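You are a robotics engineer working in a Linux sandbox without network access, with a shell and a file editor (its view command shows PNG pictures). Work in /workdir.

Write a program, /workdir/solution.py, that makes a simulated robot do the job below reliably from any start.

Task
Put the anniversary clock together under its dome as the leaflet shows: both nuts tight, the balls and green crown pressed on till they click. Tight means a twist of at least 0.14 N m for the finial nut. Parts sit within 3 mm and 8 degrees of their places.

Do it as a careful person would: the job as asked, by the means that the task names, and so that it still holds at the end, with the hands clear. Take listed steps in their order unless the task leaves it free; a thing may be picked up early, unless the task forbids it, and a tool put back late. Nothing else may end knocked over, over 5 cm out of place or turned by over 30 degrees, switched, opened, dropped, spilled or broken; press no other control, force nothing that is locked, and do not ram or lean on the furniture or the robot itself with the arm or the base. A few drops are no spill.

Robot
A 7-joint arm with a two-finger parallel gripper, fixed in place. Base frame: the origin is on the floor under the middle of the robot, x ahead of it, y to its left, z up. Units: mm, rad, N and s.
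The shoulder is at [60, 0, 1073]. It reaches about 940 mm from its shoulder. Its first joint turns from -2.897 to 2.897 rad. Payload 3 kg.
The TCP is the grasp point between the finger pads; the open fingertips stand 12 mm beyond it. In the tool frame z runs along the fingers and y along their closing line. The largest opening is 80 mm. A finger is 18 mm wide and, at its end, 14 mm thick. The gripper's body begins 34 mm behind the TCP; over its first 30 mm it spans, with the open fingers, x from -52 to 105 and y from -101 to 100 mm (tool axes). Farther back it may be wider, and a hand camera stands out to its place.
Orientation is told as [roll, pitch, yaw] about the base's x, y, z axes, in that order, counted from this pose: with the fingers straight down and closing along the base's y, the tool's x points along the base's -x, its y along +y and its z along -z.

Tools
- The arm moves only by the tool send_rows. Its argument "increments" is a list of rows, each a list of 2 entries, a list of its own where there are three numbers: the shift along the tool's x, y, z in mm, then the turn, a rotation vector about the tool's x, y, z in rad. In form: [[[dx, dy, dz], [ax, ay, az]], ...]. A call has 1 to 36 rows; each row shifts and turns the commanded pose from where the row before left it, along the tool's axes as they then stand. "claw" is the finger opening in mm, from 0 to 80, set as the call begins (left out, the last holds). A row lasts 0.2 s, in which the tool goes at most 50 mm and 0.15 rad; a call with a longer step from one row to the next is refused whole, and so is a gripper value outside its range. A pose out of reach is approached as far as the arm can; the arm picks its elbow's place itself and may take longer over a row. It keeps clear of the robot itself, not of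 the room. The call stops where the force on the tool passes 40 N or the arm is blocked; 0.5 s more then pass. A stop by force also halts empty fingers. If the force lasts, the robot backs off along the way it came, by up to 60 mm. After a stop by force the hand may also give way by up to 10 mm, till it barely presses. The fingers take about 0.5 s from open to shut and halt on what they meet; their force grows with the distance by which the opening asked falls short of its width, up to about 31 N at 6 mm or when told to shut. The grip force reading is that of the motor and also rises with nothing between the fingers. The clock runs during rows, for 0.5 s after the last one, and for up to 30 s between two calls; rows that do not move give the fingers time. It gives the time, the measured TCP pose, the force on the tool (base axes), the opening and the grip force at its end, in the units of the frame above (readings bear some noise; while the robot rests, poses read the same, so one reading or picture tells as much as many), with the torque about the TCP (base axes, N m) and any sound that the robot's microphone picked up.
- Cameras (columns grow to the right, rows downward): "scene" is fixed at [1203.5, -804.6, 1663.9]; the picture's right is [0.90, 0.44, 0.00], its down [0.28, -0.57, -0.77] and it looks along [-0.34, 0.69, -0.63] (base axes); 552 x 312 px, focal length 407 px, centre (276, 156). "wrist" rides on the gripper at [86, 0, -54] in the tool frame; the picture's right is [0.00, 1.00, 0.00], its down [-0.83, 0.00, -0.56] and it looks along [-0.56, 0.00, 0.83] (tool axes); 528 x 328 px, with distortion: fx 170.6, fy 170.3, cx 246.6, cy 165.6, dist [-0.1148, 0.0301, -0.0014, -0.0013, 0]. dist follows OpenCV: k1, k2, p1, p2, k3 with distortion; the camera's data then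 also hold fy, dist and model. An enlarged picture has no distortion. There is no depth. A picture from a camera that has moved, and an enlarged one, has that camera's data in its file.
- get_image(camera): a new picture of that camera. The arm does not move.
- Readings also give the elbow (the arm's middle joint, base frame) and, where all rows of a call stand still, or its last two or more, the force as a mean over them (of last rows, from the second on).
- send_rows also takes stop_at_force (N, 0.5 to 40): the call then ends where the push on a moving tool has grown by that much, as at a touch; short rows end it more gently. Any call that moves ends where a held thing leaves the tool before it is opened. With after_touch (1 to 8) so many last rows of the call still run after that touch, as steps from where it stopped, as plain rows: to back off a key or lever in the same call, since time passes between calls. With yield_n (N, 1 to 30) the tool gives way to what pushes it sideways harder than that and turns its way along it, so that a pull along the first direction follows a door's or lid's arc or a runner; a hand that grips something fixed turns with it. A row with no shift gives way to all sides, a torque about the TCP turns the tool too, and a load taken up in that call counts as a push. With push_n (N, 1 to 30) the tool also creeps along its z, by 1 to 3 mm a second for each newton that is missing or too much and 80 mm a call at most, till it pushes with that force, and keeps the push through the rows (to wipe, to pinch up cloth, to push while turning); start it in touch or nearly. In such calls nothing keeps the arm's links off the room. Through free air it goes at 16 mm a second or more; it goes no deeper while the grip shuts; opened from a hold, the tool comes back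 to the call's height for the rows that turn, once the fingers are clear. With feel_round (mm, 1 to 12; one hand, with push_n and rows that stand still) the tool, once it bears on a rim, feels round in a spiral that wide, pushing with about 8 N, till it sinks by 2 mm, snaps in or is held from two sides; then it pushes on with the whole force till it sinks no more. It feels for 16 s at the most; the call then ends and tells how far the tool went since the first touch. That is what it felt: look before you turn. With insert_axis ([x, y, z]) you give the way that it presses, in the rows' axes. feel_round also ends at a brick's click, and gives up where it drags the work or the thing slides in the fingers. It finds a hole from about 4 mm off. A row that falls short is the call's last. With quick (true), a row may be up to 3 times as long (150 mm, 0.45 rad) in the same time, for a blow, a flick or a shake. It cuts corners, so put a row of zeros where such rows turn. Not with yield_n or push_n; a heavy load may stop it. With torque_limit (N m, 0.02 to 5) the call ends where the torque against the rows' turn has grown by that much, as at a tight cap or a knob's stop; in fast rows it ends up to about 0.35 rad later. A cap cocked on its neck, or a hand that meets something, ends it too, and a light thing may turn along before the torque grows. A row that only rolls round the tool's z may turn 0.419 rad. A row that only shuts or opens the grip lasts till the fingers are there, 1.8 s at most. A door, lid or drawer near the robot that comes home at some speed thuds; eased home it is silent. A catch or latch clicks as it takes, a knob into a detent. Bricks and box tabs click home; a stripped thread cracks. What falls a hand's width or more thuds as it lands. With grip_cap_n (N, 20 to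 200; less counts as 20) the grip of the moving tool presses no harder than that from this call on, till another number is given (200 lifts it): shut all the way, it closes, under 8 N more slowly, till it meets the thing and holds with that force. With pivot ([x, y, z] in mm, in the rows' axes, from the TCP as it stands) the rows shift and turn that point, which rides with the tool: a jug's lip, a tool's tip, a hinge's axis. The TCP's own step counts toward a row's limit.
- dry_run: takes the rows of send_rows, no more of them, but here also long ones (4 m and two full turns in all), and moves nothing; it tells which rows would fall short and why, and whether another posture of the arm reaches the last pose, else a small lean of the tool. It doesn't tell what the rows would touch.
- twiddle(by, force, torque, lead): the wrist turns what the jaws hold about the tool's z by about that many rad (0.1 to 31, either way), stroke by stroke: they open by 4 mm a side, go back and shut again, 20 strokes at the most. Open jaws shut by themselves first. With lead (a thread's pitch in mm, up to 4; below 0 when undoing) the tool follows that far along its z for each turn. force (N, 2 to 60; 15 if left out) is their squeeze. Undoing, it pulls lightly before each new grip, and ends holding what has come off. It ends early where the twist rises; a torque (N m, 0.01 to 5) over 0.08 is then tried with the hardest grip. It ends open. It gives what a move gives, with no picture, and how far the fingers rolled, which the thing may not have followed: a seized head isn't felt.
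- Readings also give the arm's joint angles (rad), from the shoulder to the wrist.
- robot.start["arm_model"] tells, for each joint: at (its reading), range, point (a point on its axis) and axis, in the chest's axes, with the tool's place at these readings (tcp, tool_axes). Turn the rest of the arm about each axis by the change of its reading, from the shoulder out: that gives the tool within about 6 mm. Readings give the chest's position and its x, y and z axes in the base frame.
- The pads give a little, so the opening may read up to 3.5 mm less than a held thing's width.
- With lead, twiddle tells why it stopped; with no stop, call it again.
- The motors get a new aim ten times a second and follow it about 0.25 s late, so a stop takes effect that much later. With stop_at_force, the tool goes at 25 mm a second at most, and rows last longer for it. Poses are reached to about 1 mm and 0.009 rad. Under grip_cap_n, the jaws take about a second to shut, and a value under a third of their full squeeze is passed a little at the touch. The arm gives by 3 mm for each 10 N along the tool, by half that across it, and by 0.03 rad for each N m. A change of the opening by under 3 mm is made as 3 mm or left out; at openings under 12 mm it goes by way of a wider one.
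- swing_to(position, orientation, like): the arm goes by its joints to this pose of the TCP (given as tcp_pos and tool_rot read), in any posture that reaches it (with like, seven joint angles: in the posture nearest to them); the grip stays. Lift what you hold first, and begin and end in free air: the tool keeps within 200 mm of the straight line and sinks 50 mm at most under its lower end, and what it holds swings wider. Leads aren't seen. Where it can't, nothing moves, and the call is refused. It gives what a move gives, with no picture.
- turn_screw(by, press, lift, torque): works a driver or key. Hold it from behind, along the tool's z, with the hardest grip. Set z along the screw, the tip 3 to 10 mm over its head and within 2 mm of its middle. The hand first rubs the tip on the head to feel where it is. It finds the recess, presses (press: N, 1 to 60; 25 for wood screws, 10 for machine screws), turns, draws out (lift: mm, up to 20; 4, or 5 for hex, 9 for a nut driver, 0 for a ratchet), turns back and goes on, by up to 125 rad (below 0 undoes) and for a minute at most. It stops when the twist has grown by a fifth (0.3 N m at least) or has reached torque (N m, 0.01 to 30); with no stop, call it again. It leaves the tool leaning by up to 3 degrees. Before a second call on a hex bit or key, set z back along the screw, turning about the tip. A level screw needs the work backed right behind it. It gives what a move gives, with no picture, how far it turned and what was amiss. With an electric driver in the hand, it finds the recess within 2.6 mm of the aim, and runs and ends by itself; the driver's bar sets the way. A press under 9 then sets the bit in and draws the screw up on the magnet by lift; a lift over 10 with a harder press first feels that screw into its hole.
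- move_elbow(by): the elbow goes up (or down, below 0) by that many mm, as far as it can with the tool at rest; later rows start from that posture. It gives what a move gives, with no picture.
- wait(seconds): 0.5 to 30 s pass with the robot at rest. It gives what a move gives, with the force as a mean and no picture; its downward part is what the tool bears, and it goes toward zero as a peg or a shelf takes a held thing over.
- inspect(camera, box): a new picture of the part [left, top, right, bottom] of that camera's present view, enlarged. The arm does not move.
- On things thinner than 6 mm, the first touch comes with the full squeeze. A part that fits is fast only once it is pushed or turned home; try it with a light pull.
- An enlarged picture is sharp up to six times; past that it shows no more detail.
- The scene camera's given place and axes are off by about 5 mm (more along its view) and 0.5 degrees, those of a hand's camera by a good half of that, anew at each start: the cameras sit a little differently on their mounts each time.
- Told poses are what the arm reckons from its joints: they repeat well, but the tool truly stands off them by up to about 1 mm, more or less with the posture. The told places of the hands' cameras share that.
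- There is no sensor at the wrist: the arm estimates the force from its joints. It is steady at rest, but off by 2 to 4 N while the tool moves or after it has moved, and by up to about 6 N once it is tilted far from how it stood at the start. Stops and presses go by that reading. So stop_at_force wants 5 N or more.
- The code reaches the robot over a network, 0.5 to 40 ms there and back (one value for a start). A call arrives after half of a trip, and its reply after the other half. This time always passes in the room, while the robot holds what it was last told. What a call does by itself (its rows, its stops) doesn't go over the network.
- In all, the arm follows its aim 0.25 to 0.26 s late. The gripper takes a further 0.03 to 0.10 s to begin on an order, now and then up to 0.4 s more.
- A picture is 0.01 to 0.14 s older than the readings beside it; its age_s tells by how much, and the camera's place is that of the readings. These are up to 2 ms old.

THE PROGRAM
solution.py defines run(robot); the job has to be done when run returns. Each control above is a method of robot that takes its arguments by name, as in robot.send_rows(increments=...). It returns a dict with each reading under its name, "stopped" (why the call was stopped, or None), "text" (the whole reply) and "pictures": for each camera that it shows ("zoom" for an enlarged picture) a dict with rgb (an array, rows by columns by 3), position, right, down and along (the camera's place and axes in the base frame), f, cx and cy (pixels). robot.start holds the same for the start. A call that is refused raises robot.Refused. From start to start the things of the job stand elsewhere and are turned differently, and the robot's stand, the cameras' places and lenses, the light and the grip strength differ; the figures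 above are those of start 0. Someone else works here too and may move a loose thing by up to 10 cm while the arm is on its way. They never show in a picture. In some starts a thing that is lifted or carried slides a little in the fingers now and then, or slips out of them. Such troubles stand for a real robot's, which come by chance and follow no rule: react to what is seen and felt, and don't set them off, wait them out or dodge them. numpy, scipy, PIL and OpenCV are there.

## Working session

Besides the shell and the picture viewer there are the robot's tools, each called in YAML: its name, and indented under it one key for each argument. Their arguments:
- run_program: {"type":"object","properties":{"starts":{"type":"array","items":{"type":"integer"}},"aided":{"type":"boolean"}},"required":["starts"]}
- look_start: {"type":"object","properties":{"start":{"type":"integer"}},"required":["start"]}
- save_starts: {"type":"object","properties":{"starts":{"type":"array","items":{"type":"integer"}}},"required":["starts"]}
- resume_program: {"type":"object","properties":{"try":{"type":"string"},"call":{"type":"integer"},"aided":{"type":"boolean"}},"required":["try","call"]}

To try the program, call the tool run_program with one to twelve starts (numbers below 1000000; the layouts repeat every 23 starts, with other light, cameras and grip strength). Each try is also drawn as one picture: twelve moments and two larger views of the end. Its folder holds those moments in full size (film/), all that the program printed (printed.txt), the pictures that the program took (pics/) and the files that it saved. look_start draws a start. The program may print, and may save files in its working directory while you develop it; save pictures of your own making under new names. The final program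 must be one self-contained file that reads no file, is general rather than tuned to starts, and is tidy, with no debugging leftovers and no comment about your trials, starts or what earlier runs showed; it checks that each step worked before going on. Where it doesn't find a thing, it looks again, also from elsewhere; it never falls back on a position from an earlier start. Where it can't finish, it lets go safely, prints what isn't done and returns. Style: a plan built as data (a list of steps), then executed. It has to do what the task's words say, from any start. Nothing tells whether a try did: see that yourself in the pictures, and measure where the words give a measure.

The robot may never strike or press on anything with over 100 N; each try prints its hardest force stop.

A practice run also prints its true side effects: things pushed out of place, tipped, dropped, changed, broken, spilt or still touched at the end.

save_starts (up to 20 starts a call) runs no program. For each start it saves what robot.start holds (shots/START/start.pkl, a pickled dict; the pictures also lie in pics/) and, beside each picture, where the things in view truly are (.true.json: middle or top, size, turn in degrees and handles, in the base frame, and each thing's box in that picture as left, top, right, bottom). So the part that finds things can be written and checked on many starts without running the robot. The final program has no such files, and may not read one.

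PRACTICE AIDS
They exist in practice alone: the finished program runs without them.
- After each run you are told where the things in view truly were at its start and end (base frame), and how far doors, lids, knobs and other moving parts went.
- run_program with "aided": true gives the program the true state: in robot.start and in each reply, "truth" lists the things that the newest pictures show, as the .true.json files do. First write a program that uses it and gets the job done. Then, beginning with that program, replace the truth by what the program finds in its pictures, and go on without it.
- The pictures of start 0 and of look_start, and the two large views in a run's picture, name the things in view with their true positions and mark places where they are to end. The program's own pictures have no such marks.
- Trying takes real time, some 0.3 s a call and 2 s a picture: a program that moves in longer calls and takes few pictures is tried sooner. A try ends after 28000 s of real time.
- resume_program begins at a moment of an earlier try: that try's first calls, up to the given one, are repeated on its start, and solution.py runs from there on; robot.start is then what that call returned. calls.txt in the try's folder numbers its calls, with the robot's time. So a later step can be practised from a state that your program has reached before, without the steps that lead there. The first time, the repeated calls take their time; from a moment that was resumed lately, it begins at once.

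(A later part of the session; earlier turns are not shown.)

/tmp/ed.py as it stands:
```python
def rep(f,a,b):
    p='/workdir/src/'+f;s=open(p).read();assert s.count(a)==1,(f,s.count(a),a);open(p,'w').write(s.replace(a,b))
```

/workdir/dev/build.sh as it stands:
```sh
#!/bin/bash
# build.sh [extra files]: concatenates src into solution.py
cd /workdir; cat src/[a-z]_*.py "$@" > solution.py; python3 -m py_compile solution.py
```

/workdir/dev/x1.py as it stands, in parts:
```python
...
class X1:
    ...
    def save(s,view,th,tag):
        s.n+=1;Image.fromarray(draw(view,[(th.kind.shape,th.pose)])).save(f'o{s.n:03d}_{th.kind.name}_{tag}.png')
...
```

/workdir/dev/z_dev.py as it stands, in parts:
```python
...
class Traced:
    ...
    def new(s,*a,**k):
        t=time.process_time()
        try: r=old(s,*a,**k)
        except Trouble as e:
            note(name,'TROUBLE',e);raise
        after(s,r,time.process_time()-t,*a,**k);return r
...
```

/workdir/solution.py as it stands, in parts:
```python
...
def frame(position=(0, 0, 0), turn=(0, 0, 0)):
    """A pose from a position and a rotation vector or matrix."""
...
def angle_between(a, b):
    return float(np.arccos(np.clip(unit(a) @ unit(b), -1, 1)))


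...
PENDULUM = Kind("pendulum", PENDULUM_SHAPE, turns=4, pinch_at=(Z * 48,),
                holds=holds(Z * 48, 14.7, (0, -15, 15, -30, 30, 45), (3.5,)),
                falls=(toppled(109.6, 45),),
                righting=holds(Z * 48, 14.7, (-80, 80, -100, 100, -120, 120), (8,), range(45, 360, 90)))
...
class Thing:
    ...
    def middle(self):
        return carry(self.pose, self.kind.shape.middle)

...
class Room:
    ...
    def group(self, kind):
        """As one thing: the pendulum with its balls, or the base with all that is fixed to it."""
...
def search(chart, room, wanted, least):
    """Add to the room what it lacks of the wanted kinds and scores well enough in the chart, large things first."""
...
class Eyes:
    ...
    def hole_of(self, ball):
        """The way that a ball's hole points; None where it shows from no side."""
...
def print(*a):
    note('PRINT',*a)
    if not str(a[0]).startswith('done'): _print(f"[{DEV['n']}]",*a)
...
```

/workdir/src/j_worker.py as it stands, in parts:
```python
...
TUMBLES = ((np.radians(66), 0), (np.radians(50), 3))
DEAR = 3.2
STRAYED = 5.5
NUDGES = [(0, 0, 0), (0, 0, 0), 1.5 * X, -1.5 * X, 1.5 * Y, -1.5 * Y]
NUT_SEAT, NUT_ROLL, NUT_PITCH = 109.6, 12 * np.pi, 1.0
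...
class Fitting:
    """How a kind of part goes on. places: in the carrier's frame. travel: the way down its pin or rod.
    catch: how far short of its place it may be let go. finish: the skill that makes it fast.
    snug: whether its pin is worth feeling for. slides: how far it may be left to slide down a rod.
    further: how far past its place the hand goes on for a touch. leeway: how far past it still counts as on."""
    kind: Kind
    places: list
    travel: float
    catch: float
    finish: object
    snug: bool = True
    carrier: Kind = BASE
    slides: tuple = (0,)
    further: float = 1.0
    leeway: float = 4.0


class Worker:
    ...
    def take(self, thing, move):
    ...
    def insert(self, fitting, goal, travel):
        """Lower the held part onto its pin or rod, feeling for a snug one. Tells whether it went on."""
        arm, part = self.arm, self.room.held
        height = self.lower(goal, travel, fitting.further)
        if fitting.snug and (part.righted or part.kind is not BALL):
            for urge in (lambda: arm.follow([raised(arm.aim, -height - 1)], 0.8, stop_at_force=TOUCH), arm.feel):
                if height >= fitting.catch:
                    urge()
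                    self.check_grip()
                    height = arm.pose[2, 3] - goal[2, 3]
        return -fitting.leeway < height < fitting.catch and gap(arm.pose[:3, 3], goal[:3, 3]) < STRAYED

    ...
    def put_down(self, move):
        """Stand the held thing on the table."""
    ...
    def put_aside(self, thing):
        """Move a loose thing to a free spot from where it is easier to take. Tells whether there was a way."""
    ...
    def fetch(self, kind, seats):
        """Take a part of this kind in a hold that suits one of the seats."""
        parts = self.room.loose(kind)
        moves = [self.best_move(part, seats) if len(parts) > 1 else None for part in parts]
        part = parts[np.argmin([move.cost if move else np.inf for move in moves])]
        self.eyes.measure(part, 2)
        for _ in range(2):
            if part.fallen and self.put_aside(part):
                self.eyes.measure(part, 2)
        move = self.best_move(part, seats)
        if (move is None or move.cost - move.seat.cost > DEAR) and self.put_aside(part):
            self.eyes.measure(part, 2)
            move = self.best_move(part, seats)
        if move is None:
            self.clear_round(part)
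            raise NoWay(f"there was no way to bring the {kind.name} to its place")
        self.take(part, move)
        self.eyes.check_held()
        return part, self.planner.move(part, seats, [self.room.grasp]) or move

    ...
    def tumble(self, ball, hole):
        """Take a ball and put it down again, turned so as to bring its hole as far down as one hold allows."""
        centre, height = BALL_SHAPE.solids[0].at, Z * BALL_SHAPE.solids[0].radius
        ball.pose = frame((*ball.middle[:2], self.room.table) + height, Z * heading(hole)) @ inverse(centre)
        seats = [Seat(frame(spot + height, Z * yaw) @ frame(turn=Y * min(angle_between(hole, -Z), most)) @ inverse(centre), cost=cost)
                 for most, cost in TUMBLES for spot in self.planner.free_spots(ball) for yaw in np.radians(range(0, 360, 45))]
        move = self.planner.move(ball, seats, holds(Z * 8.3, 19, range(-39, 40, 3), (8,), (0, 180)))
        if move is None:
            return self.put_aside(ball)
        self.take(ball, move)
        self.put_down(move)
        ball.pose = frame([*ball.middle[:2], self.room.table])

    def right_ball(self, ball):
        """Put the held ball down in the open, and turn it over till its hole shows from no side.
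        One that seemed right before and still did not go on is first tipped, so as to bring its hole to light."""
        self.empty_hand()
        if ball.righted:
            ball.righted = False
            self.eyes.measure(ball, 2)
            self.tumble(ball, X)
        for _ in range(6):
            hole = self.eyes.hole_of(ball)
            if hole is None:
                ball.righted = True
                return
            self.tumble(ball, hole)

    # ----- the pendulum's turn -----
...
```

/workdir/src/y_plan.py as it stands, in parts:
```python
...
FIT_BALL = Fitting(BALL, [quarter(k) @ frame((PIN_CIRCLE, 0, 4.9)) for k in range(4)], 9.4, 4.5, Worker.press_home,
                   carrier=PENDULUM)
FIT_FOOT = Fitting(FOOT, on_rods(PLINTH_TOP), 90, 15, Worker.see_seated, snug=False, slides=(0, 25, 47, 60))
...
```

```bash
cd /workdir; grep -H "# hole" runs/*/trace.txt | sed 's/runs.//; s/.trace.txt: *//' | cut -c1-130 | tail -70
```

```text
043_start38# hole [0.96, -0.23, -0.18] ERR [0.5, -0.2, 1.3] tilt 0/81 yaw -15/-84.0
043_start38# hole None ERR [-0.1, -0.1, -0.1] tilt 0/0 yaw 0/-23.0
043_start38# hole [-0.55, -0.63, 0.55] ERR [-1.1, -0.6, 1.3] tilt 0/123 yaw -75/-23.0
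043_start38# hole [0.82, -0.05, -0.58] ERR [0.6, -0.1, -1.1] tilt 0/53 yaw 0/72.0
043_start38# hole [0.78, -0.18, -0.6] ERR [0.4, -0.1, 0.3] tilt 0/53 yaw -15/61.0
043_start38# hole None ERR [-1.0, 0.0, -0.3] tilt 0/0 yaw 0/67.0
043_start41# hole None ERR [0.2, -0.0, 0.5] tilt 0/0 yaw 30/-97.0
043_start41# hole None ERR [0.4, 0.2, 0.5] tilt 0/0 yaw 0/170.0
044_start25# hole [-0.83, -0.05, -0.56] ERR [-0.7, -0.3, 0.2] tilt 0/53 yaw 0/106.0
044_start25# hole None ERR [-0.2, 0.1, -0.2] tilt 0/0 yaw 0/22.0
044_start26# hole [-0.4, 0.19, 0.9] ERR [-0.3, 0.9, 1.2] tilt 0/155 yaw 30/142.0
044_start26# hole [-0.37, -0.17, 0.91] ERR [-1.0, 0.5, 1.2] tilt 0/155 yaw 180/168.0
044_start26# hole [0.3, -0.33, 0.9] ERR [0.5, -0.2, -0.0] tilt 0/155 yaw 0/-82.0
044_start26# hole [0.11, -0.41, 0.9] ERR [0.7, 0.1, 1.1] tilt 0/155 yaw -75/-110.0
044_start26# hole [0.42, 0.13, 0.9] ERR [0.6, 0.8, 1.2] tilt 0/155 yaw 15/-20.0
044_start26# hole [0.02, -0.99, -0.16] ERR [-0.3, -0.6, -0.3] tilt 0/81 yaw 0/160.0
044_start26# hole [-0.47, 0.87, -0.14] ERR [-0.2, 1.2, 1.0] tilt 0/81 yaw 120/7.0
044_start26# hole [-0.7, 0.7, -0.13] ERR [-0.6, 0.8, 1.0] tilt 0/81 yaw 135/24.0
044_start26# hole [-0.47, 0.87, -0.14] ERR [-0.2, 1.0, 0.9] tilt 0/81 yaw 120/9.0
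044_start26# hole [-0.86, -0.48, -0.18] ERR [-0.6, 0.3, 1.1] tilt 0/81 yaw -150/98.0
044_start26# hole None ERR [-1.0, 0.3, -0.4] tilt 0/0 yaw 0/161.0
044_start44# hole [0.61, -0.78, -0.14] ERR [1.4, -0.2, 1.4] tilt 0/81 yaw 15/35.0
044_start44# hole None ERR [0.3, -0.2, 0.0] tilt 0/0 yaw 0/113.0
044_start45# hole None ERR [1.0, -0.9, 0.9] tilt 0/0 yaw -105/99.0
046_start71# hole None ERR [0.0, -0.2, 0.9] tilt 0/0 yaw 180/54.0
046_start71# hole None ERR [0.3, 0.2, 0.9] tilt 0/0 yaw 15/-101.0
046_start71# hole [-0.83, -0.05, -0.56] ERR [-1.2, 0.6, 0.1] tilt 0/53 yaw 0/106.0
046_start71# hole None ERR [0.1, 0.7, -0.3] tilt 0/0 yaw 0/22.0
046_start76# hole [-0.36, -0.22, 0.91] ERR [-0.3, -0.5, 2.1] tilt 0/155 yaw 15/158.0
046_start76# hole [0.05, -0.99, -0.13] ERR [-0.4, -1.2, 0.5] tilt 0/81 yaw 0/178.0
046_start76# hole [0.44, -0.88, -0.19] ERR [0.3, -1.4, 1.8] tilt 0/81 yaw -60/-156.0
046_start76# hole [0.0, 0.0, 1.0] ERR [0.2, -0.3, 0.6] tilt 0/0 yaw 0/-158.0
046_start76# hole [-0.71, 0.68, -0.17] ERR [-1.0, 1.0, 0.6] tilt 0/81 yaw 0/-154.0
046_start76# hole [0.0, 0.0, 1.0] ERR [-0.1, -0.4, 0.6] tilt 0/0 yaw 0/22.0
046_start76# hole [-0.69, 0.7, -0.2] ERR [-0.5, 0.5, 1.9] tilt 0/81 yaw 0/24.0
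046_start76# hole [0.0, 0.0, 1.0] ERR [0.1, -0.0, 0.6] tilt 0/0 yaw 0/-158.0
046_start76# hole [-0.68, 0.72, -0.16] ERR [-0.5, 1.1, 0.6] tilt 0/81 yaw 0/66.0
046_start76# hole None ERR [0.5, -0.2, 0.6] tilt 0/0 yaw 0/-68.0
047_start74# hole [0.0, 0.0, 1.0] ERR [0.2, -0.1, 0.4] tilt 0/0 yaw -60/-159.0
047_start74# hole [-0.44, 0.88, -0.17] ERR [-0.4, 0.2, 0.6] tilt 0/81 yaw -15/-149.0
047_start74# hole [0.03, 0.03, 1.0] ERR [-0.5, 0.1, -1.0] tilt 0/0 yaw 0/113.0
047_start74# hole [-0.68, 0.72, -0.16] ERR [-0.3, 0.7, -0.9] tilt 0/81 yaw 0/38.0
047_start74# hole [-0.02, 0.06, 1.0] ERR [0.4, -0.2, -1.0] tilt 0/0 yaw 0/-114.0
047_start74# hole [-0.98, 0.06, -0.18] ERR [-1.3, -0.1, -0.9] tilt 0/81 yaw 0/106.0
047_start74# hole None ERR [0.4, -0.5, -0.9] tilt 0/0 yaw 0/-23.0
047_start75# hole [-0.5, -0.84, -0.2] ERR [-0.7, -1.0, 1.2] tilt 0/81 yaw -75/-35.0
047_start75# hole None ERR [0.3, 0.4, -0.5] tilt 0/0 yaw 0/22.0
049_start84# hole [0.42, 0.07, 0.9] ERR [1.1, -0.5, 0.8] tilt 0/155 yaw -45/179.0
049_start84# hole [0.68, 0.71, -0.18] ERR [1.6, 1.0, -0.7] tilt 0/81 yaw 0/114.0
049_start84# hole [0.0, 0.0, 1.0] ERR [0.1, -0.6, -0.6] tilt 0/0 yaw 0/-23.0
049_start84# hole [-0.99, 0.03, -0.15] ERR [0.3, 0.2, -0.7] tilt 0/81 yaw 0/-70.0
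049_start84# hole None ERR [0.5, 0.0, -0.6] tilt 0/0 yaw 0/157.0
049_start84# hole [-0.76, 0.64, -0.12] ERR [0.0, 0.8, 0.8] tilt 0/81 yaw 105/-108.0
049_start84# hole None ERR [1.5, -0.6, -0.8] tilt 0/0 yaw 0/159.0
049_start91# hole [-0.42, 0.71, 0.56] ERR [-0.5, 1.1, 0.9] tilt 0/123 yaw -165/143.0
049_start91# hole [-0.62, 0.55, -0.57] ERR [-0.9, 1.0, -1.5] tilt 0/53 yaw 0/-75.0
049_start91# hole None ERR [-0.8, 0.4, -0.5] tilt 0/0 yaw 0/-112.0
050_start99# hole [0.16, 0.37, 0.91] ERR [0.6, -0.4, 0.8] tilt 0/155 yaw -135/8.0
050_start99# hole [-1.0, -0.01, -0.05] ERR [-0.3, -0.5, -0.8] tilt 0/87 yaw 0/89.0
050_start99# hole None ERR [0.4, -0.7, -0.7] tilt 0/0 yaw 0/-126.0
055_start134# hole [-0.34, -0.79, 0.52] ERR [-0.4, -1.0, 0.6] tilt 0/123 yaw -30/-133.0
055_start134# hole [-0.5, 0.59, -0.63] ERR [-1.4, 0.5, -1.9] tilt 0/53 yaw 0/-16.0
055_start134# hole None ERR [-0.3, 0.3, -0.9] tilt 0/0 yaw 0/157.0
056_start140# hole [0.58, 0.59, -0.56] ERR [1.6, -0.8, 1.0] tilt 0/53 yaw -135/-29.0
056_start140# hole None ERR [1.3, -0.4, 0.5] tilt 0/0 yaw 0/-67.0
057_start144# hole None ERR [-0.6, 1.2, 2.3] tilt 0/0 yaw -90/133.0
057_start145# hole [-0.26, -0.34, 0.91] ERR [-0.3, -0.3, 1.2] tilt 0/155 yaw 30/172.0
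057_start145# hole [1.0, 0.01, -0.03] ERR [1.7, -0.1, -0.2] tilt 0/87 yaw 0/-92.0
057_start145# hole [0.78, -0.34, 0.53] ERR [0.7, 0.7, 1.1] tilt 0/123 yaw 0/28.0
057_start145# hole None ERR [1.3, -0.3, -1.1] tilt 0/53 yaw 0/138.0
```

```bash
cd /workdir; for f in runs/04[6-9]*/trace.txt runs/05*/trace.txt; do awk -v f=$f '/# hole None/{p=1} p&&/# lower ->/{print f, $0} p&&/# insert/{print f,$0; if ($0 ~ /True/) p=0}' $f; done | sed 's/runs.//; s/.trace.txt *//' | cut -c1-130
```

```text
046_start71# lower -> 6.92 ERR [-0.3, -0.1, -1.1] tilt 0/3 yaw -51/-168.0
046_start71# insert -> False ball [0.21, -0.08, 6.92]
046_start71# lower -> 6.19 ERR [-0.6, -0.8, -0.8] tilt 0/5 yaw -50/-167.0
046_start71# insert -> False ball [-0.52, -0.5, 6.19]
046_start71# lower -> -1.22 ERR [0.2, -0.9, -1.2] tilt 0/5 yaw 15/-101.0
046_start71# lower -> 1.27 ERR [-0.4, -0.1, -0.7] tilt 0/9 yaw -51/-167.0
046_start71# insert -> True ball [0.02, -0.1, 1.87]
046_start71# lower -> 0.97 ERR [-0.7, -0.6, -0.7] tilt 0/5 yaw -171/-150.0
046_start71# insert -> True ball [-0.28, -0.66, 1.97]
046_start76# lower -> 8.49 ERR [1.4, -1.2, 0.3] tilt 0/2 yaw -91/-158.0
046_start76# insert -> True ball [2.74, -0.74, 0.09]
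047_start74# lower -> 5.45 ERR [-0.6, 0.2, -0.7] tilt 0/7 yaw 39/16.0
047_start74# insert -> True ball [-0.12, 0.62, 1.35]
047_start75# lower -> 0.27 ERR [0.2, 0.3, 0.1] tilt 0/0 yaw 140/-15.0
047_start75# insert -> True ball [0.09, 0.51, 0.97]
049_start84# lower -> 0.74 ERR [1.1, -0.1, -0.7] tilt 0/0 yaw 164/-36.0
049_start84# insert -> True ball [0.25, 0.01, 0.94]
049_start84# lower -> 1.37 ERR [-0.9, 0.1, -0.6] tilt 0/0 yaw -15/143.0
049_start84# insert -> True ball [-0.69, -0.06, 1.57]
049_start91# lower -> 1.17 ERR [-0.8, -0.6, -0.6] tilt 0/6 yaw -73/169.0
049_start91# insert -> True ball [-1.1, 0.85, 2.37]
050_start99# lower -> 0.33 ERR [0.6, -0.1, -0.5] tilt 0/2 yaw 57/-69.0
050_start99# insert -> True ball [0.05, -0.53, 1.33]
055_start134# lower -> 0.12 ERR [-0.1, 0.2, -1.4] tilt 0/1 yaw -13/145.0
055_start134# insert -> True ball [0.07, -0.29, 0.12]
056_start140# lower -> 0.75 ERR [0.2, -1.0, 0.5] tilt 0/2 yaw -51/-118.0
056_start140# insert -> True ball [-0.08, 0.63, 1.85]
057_start144# lower -> 0.44 ERR [0.5, 0.6, 0.9] tilt 0/1 yaw 34/-103.0
057_start144# insert -> True ball [-0.5, 0.0, 1.14]
057_start145# lower -> 10.04 ERR [0.8, -1.5, 0.3] tilt 0/53 yaw -62/77.0
057_start145# insert -> False ball [-3.46, 5.99, -0.86]
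057_start145# lower -> 10.33 ERR [1.9, -1.7, 0.3] tilt 1/56 yaw -62/94.0
057_start145# insert -> True ball [-1.16, 4.68, 4.03]
```

```bash
cd /workdir; cat /tmp/ed.py; grep -h "insert -> True" runs/04[6-9]*/trace.txt runs/05*/trace.txt | python3 -c "
import sys,re,collections,numpy as np
d=collections.defaultdict(list)
for l in sys.stdin:
    m=re.search(r'True (\w+) \[(.*)\]',l);v=np.array(eval(m.group(2)));d[m.group(1)].append((np.hypot(*v[:2]),v[2]))
for k,v in d.items():
    v=np.array(v);print(k,len(v),'stray top',np.sort(v[:,0])[-6:].round(1),'h',np.sort(v[:,1])[[0,1,2,-3,-2,-1]].round(1))
"
cat > /tmp/e1.py <<'EOF'
exec(open('/tmp/ed.py').read())
f='j_worker.py'
rep(f,'''DEAR = 3.2
STRAYED = 5.5
''','''RIGHTS_ITSELF = np.radians(45)
DEAR = 3.2
''')
rep(f,'''    further: how far past its place the hand goes on for a touch. leeway: how far past it still counts as on."""''',
'''    further: how far past its place the hand goes on for a touch.
    leeway, stray: how far past its place, and how far beside it, it still counts as on."""''')
rep(f,'''    leeway: float = 4.0
''','''    leeway: float = 4.0
    stray: float = 5.5
''')
rep(f,'< STRAYED','< fitting.stray')
rep(f,'''as far down as one hold allows."""
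''','''as far down as one hold allows.
        Tells the way that the hole should point then."""
''')
rep(f,'''        if move is None:
            return self.put_aside(ball)
        self.take(ball, move)
        self.put_down(move)
        ball.pose = frame([*ball.middle[:2], self.room.table])
''','''        own_hole = hole @ ball.pose[:3, :3]
        if move is None:
            self.put_aside(ball)
        else:
            self.take(ball, move)
            self.put_down(move)
        hole, ball.pose = ball.pose[:3, :3] @ own_hole, frame([*ball.middle[:2], self.room.table])
        return hole
''')
rep(f,'''        for _ in range(6):
            hole = self.eyes.hole_of(ball)
            if hole is None:
                ball.righted = True
                return
            self.tumble(ball, hole)
''','''        expected = -Z
        for _ in range(6):
            hole = self.eyes.hole_of(ball)
            if hole is None and angle_between(expected, -Z) < RIGHTS_ITSELF:
                ball.righted = True
                return
            expected = self.tumble(ball, expected if hole is None else hole)
''')
rep('y_plan.py','carrier=PENDULUM)','carrier=PENDULUM, stray=3.5)')
EOF
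python3 /tmp/e1.py; dev/build.sh; grep -n "STRAYED\|RIGHTS_ITSELF" solution.py; sed -n '/def table_seats/,/^$/p;/def move(/,/^$/p' src/g_planner.py
```

```text
def rep(f,a,b):
    p='/workdir/src/'+f;s=open(p).read();assert s.count(a)==1,(f,s.count(a),a);open(p,'w').write(s.replace(a,b))
pendulum 42 stray top [0.6 0.6 0.6 0.6 0.7 0.9] h [-0.1  0.   0.1  2.4  2.5  4.5]
ball 165 stray top [1.2 1.3 1.4 1.4 2.8 4.8] h [-0.7 -0.4 -0.4  2.6  3.2  4. ]
foot 80 stray top [0.8 0.8 1.  1.  1.  1.5] h [-2.5 -2.3 -1.1  2.2  2.4  2.7]
pillar 80 stray top [1.1 1.2 1.2 1.2 1.3 1.9] h [-0.7 -0.6 -0.4  2.2  2.5  2.6]
platform 40 stray top [0.7 0.7 0.8 0.8 0.9 0.9] h [-0.5 -0.4 -0.4  1.2  1.2  1.4]
nut 78 stray top [1.2 1.3 1.5 2.9 5.  5.2] h [-2.3 -1.  -0.6  2.2  2.6  3.2]
movement 38 stray top [0.7 0.9 0.9 0.9 0.9 0.9] h [-0.4 -0.3  0.   1.3  1.4  1.5]
crown 36 stray top [0.9 0.9 0.9 1.  1.  1.3] h [0.1 0.4 0.6 3.3 3.3 3.7]
dome 36 stray top [1.2 1.3 1.3 1.5 1.6 1.8] h [-5.  -4.2 -2.4  1.5  3.4  4.1]
1962:RIGHTS_ITSELF = np.radians(45)
2378:            if hole is None and angle_between(expected, -Z) < RIGHTS_ITSELF:
    def move(self, thing, seats, choices):
        """The best way to bring a thing to one of the seats in one of the holds; None where there is none."""
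        in_hand, kind = thing is self.room.held, thing.kind
        others = self.obstacles(thing)
        grips = np.array([hold.pose for hold in choices])
        take_angles, take_costs = (np.array([self.arm.angles]), np.zeros(1)) if in_hand else self.postures(thing.pose @ grips)
        usable = np.flatnonzero(np.isfinite(take_costs))
        goals = [replace(seat, pose=seat.pose @ frame(turn=Z * 2 * np.pi * k / kind.turns))
                 for seat in seats for k in range(kind.turns if seat.pose[2, 2] > 0.9 else 1)]
        if not len(usable) or not goals:
            return None
        puts = np.array([goal.pose for goal in goals])[:, None] @ grips[usable]
        put_angles, costs = self.postures(puts)
        costs = (costs + (take_costs + [hold.cost for hold in choices])[usable] + [[goal.cost] for goal in goals]
                 + 0.04 * np.abs(put_angles - take_angles[usable]).sum(-1))
        known = {}

    def table_seats(self, thing, rest):
        """Seats at any heading on free spots of the table, for the thing in one of its resting turns.
        A lying thing keeps the side down that is down now, or else the one away from the hand."""
        down = -thing.pose[2, :3] if thing is not self.room.held else self.room.grasp.pose[:3, 2]
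        turn = rest if rest is UPRIGHT else rest @ frame(turn=-Z * heading(down))
        yaws = [0] if rest is UPRIGHT and thing.kind.turns == ROUND else np.radians(range(0, 360, 30))
        return [Seat(shifted(resting(thing.kind.shape, frame(turn=Z * yaw) @ turn), spot), 0.0, 0.1 * rank)
                for rank, spot in enumerate(self.free_spots(thing)) for yaw in yaws]
```

```bash
cd /workdir; dev/build.sh; grep -c "" solution.py; grep -n "dev only\|pickle\|open(" solution.py; python3 -m pyflakes solution.py 2>/dev/null | head; cp solution.py /tmp/final_v1.py
```

```text
2534
```

run_program:
  starts: [148,149,150,151,152,153]

```text
start 148: the program ran to its end; ended at 1444 s after 839 calls; force stops 0; side effects: none; picture: runs/058_start148/film.png
truly, at the start (base frame, mm): clock base middle [480.0, 524.0, 801.0], turned -132.0 degrees; pendulum middle [260.0, 817.0, 769.0], turned 55.0 degrees; pillar foot middle [399.0, 623.0, 746.0], turned -178.0 degrees; clock pillar middle [300.0, 441.0, 771.0], turned 124.0 degrees; pillar foot middle [470.0, 700.0, 746.0], turned 95.0 degrees; clock pillar middle [47.0, 647.0, 771.0], turned -131.0 degrees; clock platform middle [596.0, 249.0, 751.0], turned 142.0 degrees; clock movement middle [411.0, 780.0, 781.0], turned 36.0 degrees; glass dome middle [799.0, 373.0, 860.0], turned 26.0 degrees; pendulum ball middle [17.0, 725.0, 749.0], turned -75.0 degrees; pendulum ball middle [95.0, 624.0, 749.0], turned -96.0 degrees; pendulum ball middle [285.0, 490.0, 749.0], turned 114.0 degrees; pendulum ball middle [164.0, 764.0, 760.0], turned -128.0 degrees; finial nut middle [468.0, 322.0, 749.0], turned -69.0 degrees; finial nut middle [392.0, 347.0, 749.0], turned 53.0 degrees; clock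 crown middle [333.0, 653.0, 748.0], turned -135.0 degrees
truly, at the end (base frame, mm): clock base middle [479.0, 523.0, 801.0], turned -133.0 degrees; pendulum middle [479.0, 523.0, 804.0], turned 140.0 degrees; clock pillar middle [446.0, 487.0, 814.0], turned 115.0 degrees; clock pillar middle [512.0, 558.0, 814.0], turned -173.0 degrees; clock platform middle [480.0, 523.0, 852.0], turned -133.0 degrees; clock movement middle [480.0, 522.0, 891.0], turned 47.0 degrees; glass dome middle [481.0, 521.0, 882.0], turned 55.0 degrees; finial nut middle [447.0, 487.0, 865.0], turned 157.0 degrees; finial nut middle [512.0, 558.0, 865.0], turned 117.0 degrees; clock crown middle [480.0, 522.0, 940.0], turned -57.0 degrees; platform rest middle [571.0, 345.0, 749.0], turned -67.0 degrees
done: find the parts
done: make room round the base
done: put the pendulum on the centre pin
trouble (press ball 1 onto the pendulum): the fingers did not get hold of the ball
done: press ball 1 onto the pendulum
trouble (press ball 2 onto the pendulum): the ball is not where it was
done: press ball 2 onto the pendulum
done: press ball 3 onto the pendulum
done: press ball 4 onto the pendulum
done: square the pendulum
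done: put foot 1 on its rod
done: put foot 2 on its rod
done: put pillar 1 on its rod
done: put pillar 2 on its rod
done: lay the platform on the pillars
the nut withstood 0.27 N m
done: screw nut 1 tight
the nut withstood 0.22 N m
done: screw nut 2 tight
done: stand the movement on the platform
done: press the crown onto the movement
trouble (set the dome over the clock): the arm was stopped on its way (the held thing left the tool; the commanded pose is now the measured one)
done: set the dome over the clock
done: look the clock over
done: stand clear

start 149: the program ran to its end; ended at 1709 s after 1003 calls; force stops 0; side effects: none; picture: runs/058_start149/film.png
truly, at the start (base frame, mm): clock base middle [499.0, 503.0, 801.0], turned -60.0 degrees; pendulum middle [288.0, 419.0, 769.0], turned 79.0 degrees; pillar foot middle [72.0, 561.0, 746.0], turned -140.0 degrees; clock pillar middle [187.0, 698.0, 771.0], turned -92.0 degrees; pillar foot middle [412.0, 614.0, 746.0], turned -145.0 degrees; clock pillar middle [27.0, 584.0, 771.0], turned 1.0 degrees; clock platform middle [600.0, 264.0, 747.0], turned -63.0 degrees; clock movement middle [622.0, 370.0, 781.0], turned 77.0 degrees; glass dome middle [712.0, 138.0, 860.0], turned -51.0 degrees; pendulum ball middle [43.0, 630.0, 749.0], turned 145.0 degrees; pendulum ball middle [146.0, 450.0, 749.0], turned -17.0 degrees; finial nut middle [386.0, 400.0, 749.0], turned -133.0 degrees; finial nut middle [519.0, 158.0, 749.0], turned -149.0 degrees; clock crown middle [373.0, 443.0, 748.0], turned -113.0 degrees; clock parts board middle [170.0, 608.0, 749.0], turned -45.0 degrees
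truly, at the end (base frame, mm): clock base middle [499.0, 503.0, 801.0], turned -60.0 degrees; pendulum middle [499.0, 503.0, 804.0], turned 117.0 degrees; clock pillar middle [475.0, 544.0, 814.0], turned -128.0 degrees; clock pillar middle [522.0, 461.0, 814.0], turned -38.0 degrees; clock platform middle [498.0, 502.0, 852.0], turned 120.0 degrees; clock movement middle [499.0, 502.0, 891.0], turned 118.0 degrees; glass dome middle [498.0, 504.0, 882.0], turned -21.0 degrees; pendulum ball middle [476.0, 492.0, 789.0], turned 13.0 degrees; pendulum ball middle [522.0, 515.0, 789.0], turned 177.0 degrees; finial nut middle [475.0, 545.0, 865.0], turned 115.0 degrees; finial nut middle [523.0, 461.0, 865.0], turned -102.0 degrees; clock crown middle [498.0, 502.0, 940.0], turned -165.0 degrees; platform rest middle [467.0, 269.0, 749.0], turned -45.0 degrees
done: find the parts
done: make room round the base
done: put the pendulum on the centre pin
done: press ball 1 onto the pendulum
done: press ball 2 onto the pendulum
done: press ball 3 onto the pendulum
trouble (press ball 4 onto the pendulum): the ball slipped out of the fingers
trouble (press ball 4 onto the pendulum): the ball did not go on
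done: press ball 4 onto the pendulum
done: square the pendulum
done: put foot 1 on its rod
done: put foot 2 on its rod
done: put pillar 1 on its rod
done: put pillar 2 on its rod
done: lay the platform on the pillars
the nut withstood 0.20 N m
done: screw nut 1 tight
the nut withstood 0.21 N m
done: screw nut 2 tight
done: stand the movement on the platform
done: press the crown onto the movement
done: set the dome over the clock
done: look the clock over
done: stand clear

start 150: the program ran to its end; ended at 1266 s after 714 calls; force stops 0; side effects: none; picture: runs/058_start150/film.png
truly, at the start (base frame, mm): clock base middle [662.0, 215.0, 801.0], turned 34.0 degrees; pendulum middle [545.0, 335.0, 769.0], turned -50.0 degrees; pillar foot middle [365.0, 503.0, 746.0], turned -9.0 degrees; clock pillar middle [535.0, 484.0, 771.0], turned -96.0 degrees; pillar foot middle [588.0, 441.0, 746.0], turned -7.0 degrees; clock pillar middle [845.0, 195.0, 771.0], turned -98.0 degrees; clock platform middle [775.0, 4.0, 759.0], turned -50.0 degrees; clock movement middle [810.0, 277.0, 781.0], turned 49.0 degrees; glass dome middle [967.0, 38.0, 860.0], turned -2.0 degrees; pendulum ball middle [561.0, 535.0, 749.0], turned 101.0 degrees; pendulum ball middle [722.0, 363.0, 749.0], turned 142.0 degrees; pendulum ball middle [387.0, 325.0, 760.0], turned 91.0 degrees; pendulum ball middle [328.0, 306.0, 760.0], turned 100.0 degrees; finial nut middle [613.0, 47.0, 749.0], turned 106.0 degrees; finial nut middle [801.0, -184.0, 749.0], turned 54.0 degrees; clock crown middle [413.0, 440.0, 748.0], turned -5.0 degrees
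truly, at the end (base frame, mm): clock base middle [663.0, 215.0, 801.0], turned 34.0 degrees; pendulum middle [663.0, 215.0, 804.0], turned 33.0 degrees; clock pillar middle [703.0, 241.0, 814.0], turned -126.0 degrees; clock pillar middle [623.0, 189.0, 814.0], turned 58.0 degrees; clock platform middle [662.0, 216.0, 852.0], turned -147.0 degrees; clock movement middle [663.0, 216.0, 891.0], turned 33.0 degrees; glass dome middle [662.0, 216.0, 882.0], turned 121.0 degrees; finial nut middle [623.0, 189.0, 865.0], turned -103.0 degrees; finial nut middle [703.0, 242.0, 865.0], turned -89.0 degrees; clock crown middle [663.0, 216.0, 940.0], turned 132.0 degrees
done: find the parts
done: make room round the base
done: put the pendulum on the centre pin
done: press ball 1 onto the pendulum
done: press ball 2 onto the pendulum
done: press ball 3 onto the pendulum
done: press ball 4 onto the pendulum
done: square the pendulum
done: put foot 1 on its rod
done: put foot 2 on its rod
done: put pillar 1 on its rod
done: put pillar 2 on its rod
done: lay the platform on the pillars
the nut withstood 0.35 N m
done: screw nut 1 tight
the nut withstood 0.38 N m
done: screw nut 2 tight
done: stand the movement on the platform
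done: press the crown onto the movement
done: set the dome over the clock
done: look the clock over
done: stand clear

start 151: the program ran to its end; ended at 1699 s after 1081 calls; force stops 0; side effects: none; picture: runs/058_start151/film.png
truly, at the start (base frame, mm): clock base middle [679.0, -282.0, 801.0], turned -179.0 degrees; pendulum middle [650.0, -122.0, 769.0], turned 158.0 degrees; pillar foot middle [396.0, -147.0, 746.0], turned -128.0 degrees; clock pillar middle [555.0, -239.0, 771.0], turned -113.0 degrees; pillar foot middle [397.0, -249.0, 746.0], turned -122.0 degrees; clock pillar middle [430.0, -336.0, 771.0], turned 123.0 degrees; clock platform middle [503.0, -576.0, 761.0], turned -6.0 degrees; clock movement middle [394.0, -421.0, 781.0], turned -52.0 degrees; glass dome middle [739.0, -622.0, 860.0], turned -179.0 degrees; pendulum ball middle [374.0, -59.0, 749.0], turned 74.0 degrees; pendulum ball middle [666.0, 42.0, 749.0], turned -80.0 degrees; pendulum ball middle [684.0, 3.0, 749.0], turned 110.0 degrees; pendulum ball middle [444.0, -212.0, 749.0], turned 17.0 degrees; finial nut middle [465.0, -659.0, 749.0], turned 94.0 degrees; finial nut middle [433.0, -723.0, 749.0], turned -68.0 degrees; clock crown middle [495.0, 120.0, 748.0], turned 24.0 degrees
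truly, at the end (base frame, mm): clock base middle [679.0, -282.0, 801.0], turned -179.0 degrees; pendulum middle [679.0, -282.0, 804.0], turned -87.0 degrees; clock pillar middle [632.0, -283.0, 814.0], turned -112.0 degrees; clock pillar middle [727.0, -280.0, 814.0], turned 139.0 degrees; clock platform middle [679.0, -282.0, 852.0], turned 1.0 degrees; clock movement middle [679.0, -282.0, 891.0], turned 1.0 degrees; glass dome middle [679.0, -281.0, 882.0], turned -59.0 degrees; finial nut middle [631.0, -283.0, 865.0], turned -130.0 degrees; finial nut middle [727.0, -281.0, 865.0], turned 57.0 degrees; clock crown middle [679.0, -282.0, 940.0], turned 92.0 degrees
done: find the parts
done: make room round the base
done: put the pendulum on the centre pin
done: press ball 1 onto the pendulum
trouble (press ball 2 onto the pendulum): the arm was stopped on its way (the held thing left the tool; the commanded pose is now the measured one)
trouble (press ball 2 onto the pendulum): the arm was stopped on its way (the held thing left the tool; the commanded pose is now the measured one)
trouble (press ball 2 onto the pendulum): the ball slipped out of the fingers
done: press ball 2 onto the pendulum
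done: press ball 3 onto the pendulum
done: press ball 4 onto the pendulum
done: square the pendulum
done: put foot 1 on its rod
done: put foot 2 on its rod
done: put pillar 1 on its rod
done: put pillar 2 on its rod
done: lay the platform on the pillars
the nut withstood 0.24 N m
done: screw nut 1 tight
the nut withstood 0.29 N m
done: screw nut 2 tight
done: stand the movement on the platform
done: press the crown onto the movement
done: set the dome over the clock
done: look the clock over
done: stand clear

start 152: the program ran to its end; ended at 1594 s after 931 calls; force stops 0; side effects: none; picture: runs/058_start152/film.png
truly, at the start (base frame, mm): clock base middle [556.0, 238.0, 801.0], turned -49.0 degrees; pendulum middle [632.0, 371.0, 769.0], turned -26.0 degrees; pillar foot middle [392.0, 485.0, 746.0], turned 133.0 degrees; clock pillar middle [275.0, 462.0, 782.0], turned 48.0 degrees; pillar foot middle [424.0, 626.0, 746.0], turned 9.0 degrees; clock pillar middle [242.0, 351.0, 747.0], turned 141.0 degrees; clock platform middle [716.0, 174.0, 747.0], turned 29.0 degrees; clock movement middle [571.0, 424.0, 781.0], turned 61.0 degrees; glass dome middle [915.0, 154.0, 860.0], turned -43.0 degrees; pendulum ball middle [344.0, 453.0, 760.0], turned 77.0 degrees; pendulum ball middle [289.0, 320.0, 749.0], turned 136.0 degrees; pendulum ball middle [367.0, 170.0, 749.0], turned 16.0 degrees; pendulum ball middle [477.0, 566.0, 749.0], turned -69.0 degrees; finial nut middle [668.0, -116.0, 749.0], turned -57.0 degrees; finial nut middle [455.0, 164.0, 749.0], turned -105.0 degrees; clock crown middle [496.0, 372.0, 748.0], turned 38.0 degrees
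truly, at the end (base frame, mm): clock base middle [574.0, 248.0, 801.0], turned -59.0 degrees; pendulum middle [574.0, 248.0, 804.0], turned 31.0 degrees; clock pillar middle [550.0, 288.0, 814.0], turned 7.0 degrees; pillar foot middle [550.0, 289.0, 777.0], turned -36.0 degrees; clock pillar middle [598.0, 206.0, 814.0], turned 53.0 degrees; clock platform middle [574.0, 247.0, 852.0], turned -59.0 degrees; clock movement middle [574.0, 247.0, 891.0], turned 120.0 degrees; glass dome middle [574.0, 247.0, 882.0], turned 135.0 degrees; pendulum ball middle [552.0, 234.0, 789.0], turned -119.0 degrees; pendulum ball middle [587.0, 225.0, 789.0], turned 43.0 degrees; finial nut middle [549.0, 289.0, 865.0], turned 69.0 degrees; finial nut middle [598.0, 206.0, 865.0], turned -75.0 degrees; clock crown middle [574.0, 247.0, 940.0], turned -129.0 degrees; platform rest middle [608.0, 57.0, 749.0], turned -45.0 degrees
done: find the parts
done: make room round the base
done: put the pendulum on the centre pin
done: press ball 1 onto the pendulum
done: press ball 2 onto the pendulum
done: press ball 3 onto the pendulum
done: press ball 4 onto the pendulum
done: square the pendulum
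done: put foot 1 on its rod
done: put foot 2 on its rod
trouble (put pillar 1 on its rod): the pillar slipped out of the fingers
done: put pillar 1 on its rod
done: put pillar 2 on its rod
trouble (lay the platform on the pillars): the platform slipped out of the fingers
done: lay the platform on the pillars
trouble (screw nut 1 tight): the base is not where it was
the nut withstood 0.42 N m
done: screw nut 1 tight
the nut withstood 0.42 N m
done: screw nut 2 tight
done: stand the movement on the platform
done: press the crown onto the movement
trouble (set the dome over the clock): there is no clear way for the arm
done: set the dome over the clock
done: look the clock over
done: stand clear

start 153: the program ran to its end; ended at 2197 s after 1277 calls; force stops 0; side effects: none; picture: runs/058_start153/film.png
truly, at the start (base frame, mm): clock base middle [540.0, 250.0, 801.0], turned -90.0 degrees; pendulum middle [353.0, 568.0, 769.0], turned -179.0 degrees; pillar foot middle [558.0, 675.0, 746.0], turned -18.0 degrees; clock pillar middle [552.0, 557.0, 771.0], turned -96.0 degrees; pillar foot middle [476.0, 736.0, 746.0], turned 92.0 degrees; clock pillar middle [549.0, 360.0, 771.0], turned -97.0 degrees; clock platform middle [659.0, 101.0, 747.0], turned -85.0 degrees; clock movement middle [474.0, -53.0, 781.0], turned -27.0 degrees; glass dome middle [534.0, -198.0, 860.0], turned -46.0 degrees; pendulum ball middle [424.0, 701.0, 749.0], turned -138.0 degrees; pendulum ball middle [552.0, 471.0, 749.0], turned -107.0 degrees; pendulum ball middle [565.0, 602.0, 749.0], turned 146.0 degrees; pendulum ball middle [495.0, 430.0, 760.0], turned 33.0 degrees; finial nut middle [392.0, 226.0, 749.0], turned -36.0 degrees; finial nut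 middle [354.0, 128.0, 749.0], turned 8.0 degrees; clock crown middle [611.0, 556.0, 748.0], turned 86.0 degrees
truly, at the end (base frame, mm): clock base middle [539.0, 249.0, 801.0], turned -91.0 degrees; pendulum middle [540.0, 249.0, 804.0], turned -91.0 degrees; pillar foot middle [538.0, 200.0, 777.0], turned -173.0 degrees; clock pillar middle [538.0, 201.0, 814.0], turned -129.0 degrees; clock pillar middle [541.0, 296.0, 814.0], turned -99.0 degrees; clock platform middle [539.0, 248.0, 852.0], turned -91.0 degrees; clock movement middle [540.0, 248.0, 891.0], turned 89.0 degrees; glass dome middle [539.0, 248.0, 882.0], turned -3.0 degrees; pendulum ball middle [539.0, 223.0, 789.0], turned -49.0 degrees; pendulum ball middle [566.0, 248.0, 789.0], turned 140.0 degrees; finial nut middle [540.0, 297.0, 865.0], turned 45.0 degrees; finial nut middle [538.0, 201.0, 865.0], turned -53.0 degrees; clock crown middle [539.0, 248.0, 940.0], turned -22.0 degrees; platform rest middle [420.0, 60.0, 749.0], turned -90.0 degrees
done: find the parts
done: make room round the base
done: put the pendulum on the centre pin
trouble (press ball 1 onto the pendulum): the ball did not go on
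done: press ball 1 onto the pendulum
done: press ball 2 onto the pendulum
trouble (press ball 3 onto the pendulum): the ball did not go on
done: press ball 3 onto the pendulum
done: press ball 4 onto the pendulum
done: square the pendulum
done: put foot 1 on its rod
done: put foot 2 on its rod
done: put pillar 1 on its rod
done: put pillar 2 on its rod
done: lay the platform on the pillars
the nut withstood 0.49 N m
done: screw nut 1 tight
the nut withstood 0.38 N m
done: screw nut 2 tight
done: stand the movement on the platform
done: press the crown onto the movement
done: set the dome over the clock
done: look the clock over
done: stand clear
```

```bash
cd /workdir; cmp solution.py /tmp/final_v1.py && echo same; ls runs/058_start148 runs/058_start148/film | head -40; python3 -c "
from PIL import Image
print(Image.open('runs/058_start148/film.png').size)"
```

```text
same
runs/058_start148:
calls.txt
film
film.png
pics
printed.txt
solution.py

runs/058_start148/film:
00_0s.png
01_56s.png
02_93s.png
03_143s.png
04_205s.png
05_293s.png
06_462s.png
07_637s.png
08_855s.png
09_1024s.png
10_1262s.png
11_1444s.png
(1280, 1000)
```

View /workdir/runs/058_start152/film.png

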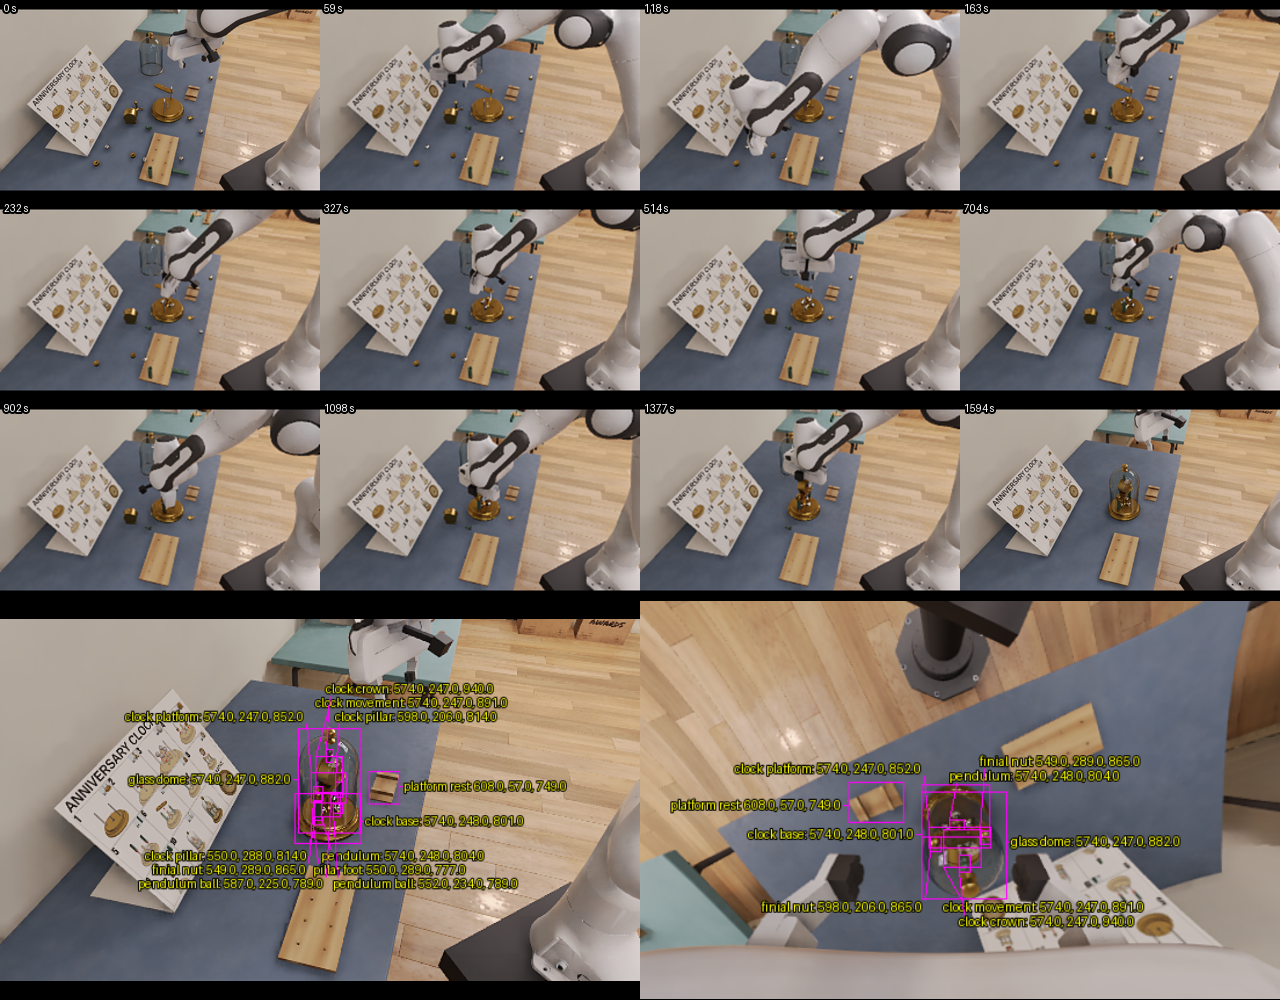

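```bash
cd /workdir; ls -l --time-style=full-iso runs/058_start1*/film.png | cut -c30-; head -3 runs/058_start152/calls.txt | cut -c1-250; grep -n "twiddle" runs/058_start152/calls.txt | cut -c1-200; for s in 148 149 150 151 152 153; do echo $s snaps $(grep -c snap runs/058_start$s/calls.txt) thuds $(grep -c thud runs/058_start$s/calls.txt); done
python3 - <<'EOF'
from PIL import Image
import glob
ims=[Image.open(sorted(glob.glob(f'/workdir/runs/058_start{s}/film/*.png'))[-1]).convert('RGB') for s in range(148,154)]
print(ims[0].size)
w,h=ims[0].size
S=Image.new('RGB',(3*w,2*h))
for i,im in enumerate(ims): S.paste(im,((i%3)*w,(i//3)*h))
S.save('/workdir/pics/ends058.png')
EOF
```

```text
386 1970-01-01 00:00:00.000000000 +0000 runs/058_start148/film.png
049 1970-01-01 00:00:00.000000000 +0000 runs/058_start149/film.png
821 1970-01-01 00:00:00.000000000 +0000 runs/058_start150/film.png
223 1970-01-01 00:00:00.000000000 +0000 runs/058_start151/film.png
063 1970-01-01 00:00:00.000000000 +0000 runs/058_start152/film.png
356 1970-01-01 00:00:00.000000000 +0000 runs/058_start153/film.png
1 0.9 s send_rows
2 2.4 s swing_to
3 3.8 s swing_to
598:598 901.6 s twiddle
599:599 972.4 s twiddle
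600:600 978.1 s twiddle
637:637 1041.9 s twiddle
638:638 1068.6 s twiddle
712:712 1223.5 s twiddle
713:713 1308.0 s twiddle
148 snaps 0 thuds 0
149 snaps 0 thuds 0
150 snaps 0 thuds 0
151 snaps 0 thuds 0
152 snaps 0 thuds 0
153 snaps 0 thuds 0
(640, 400)
```

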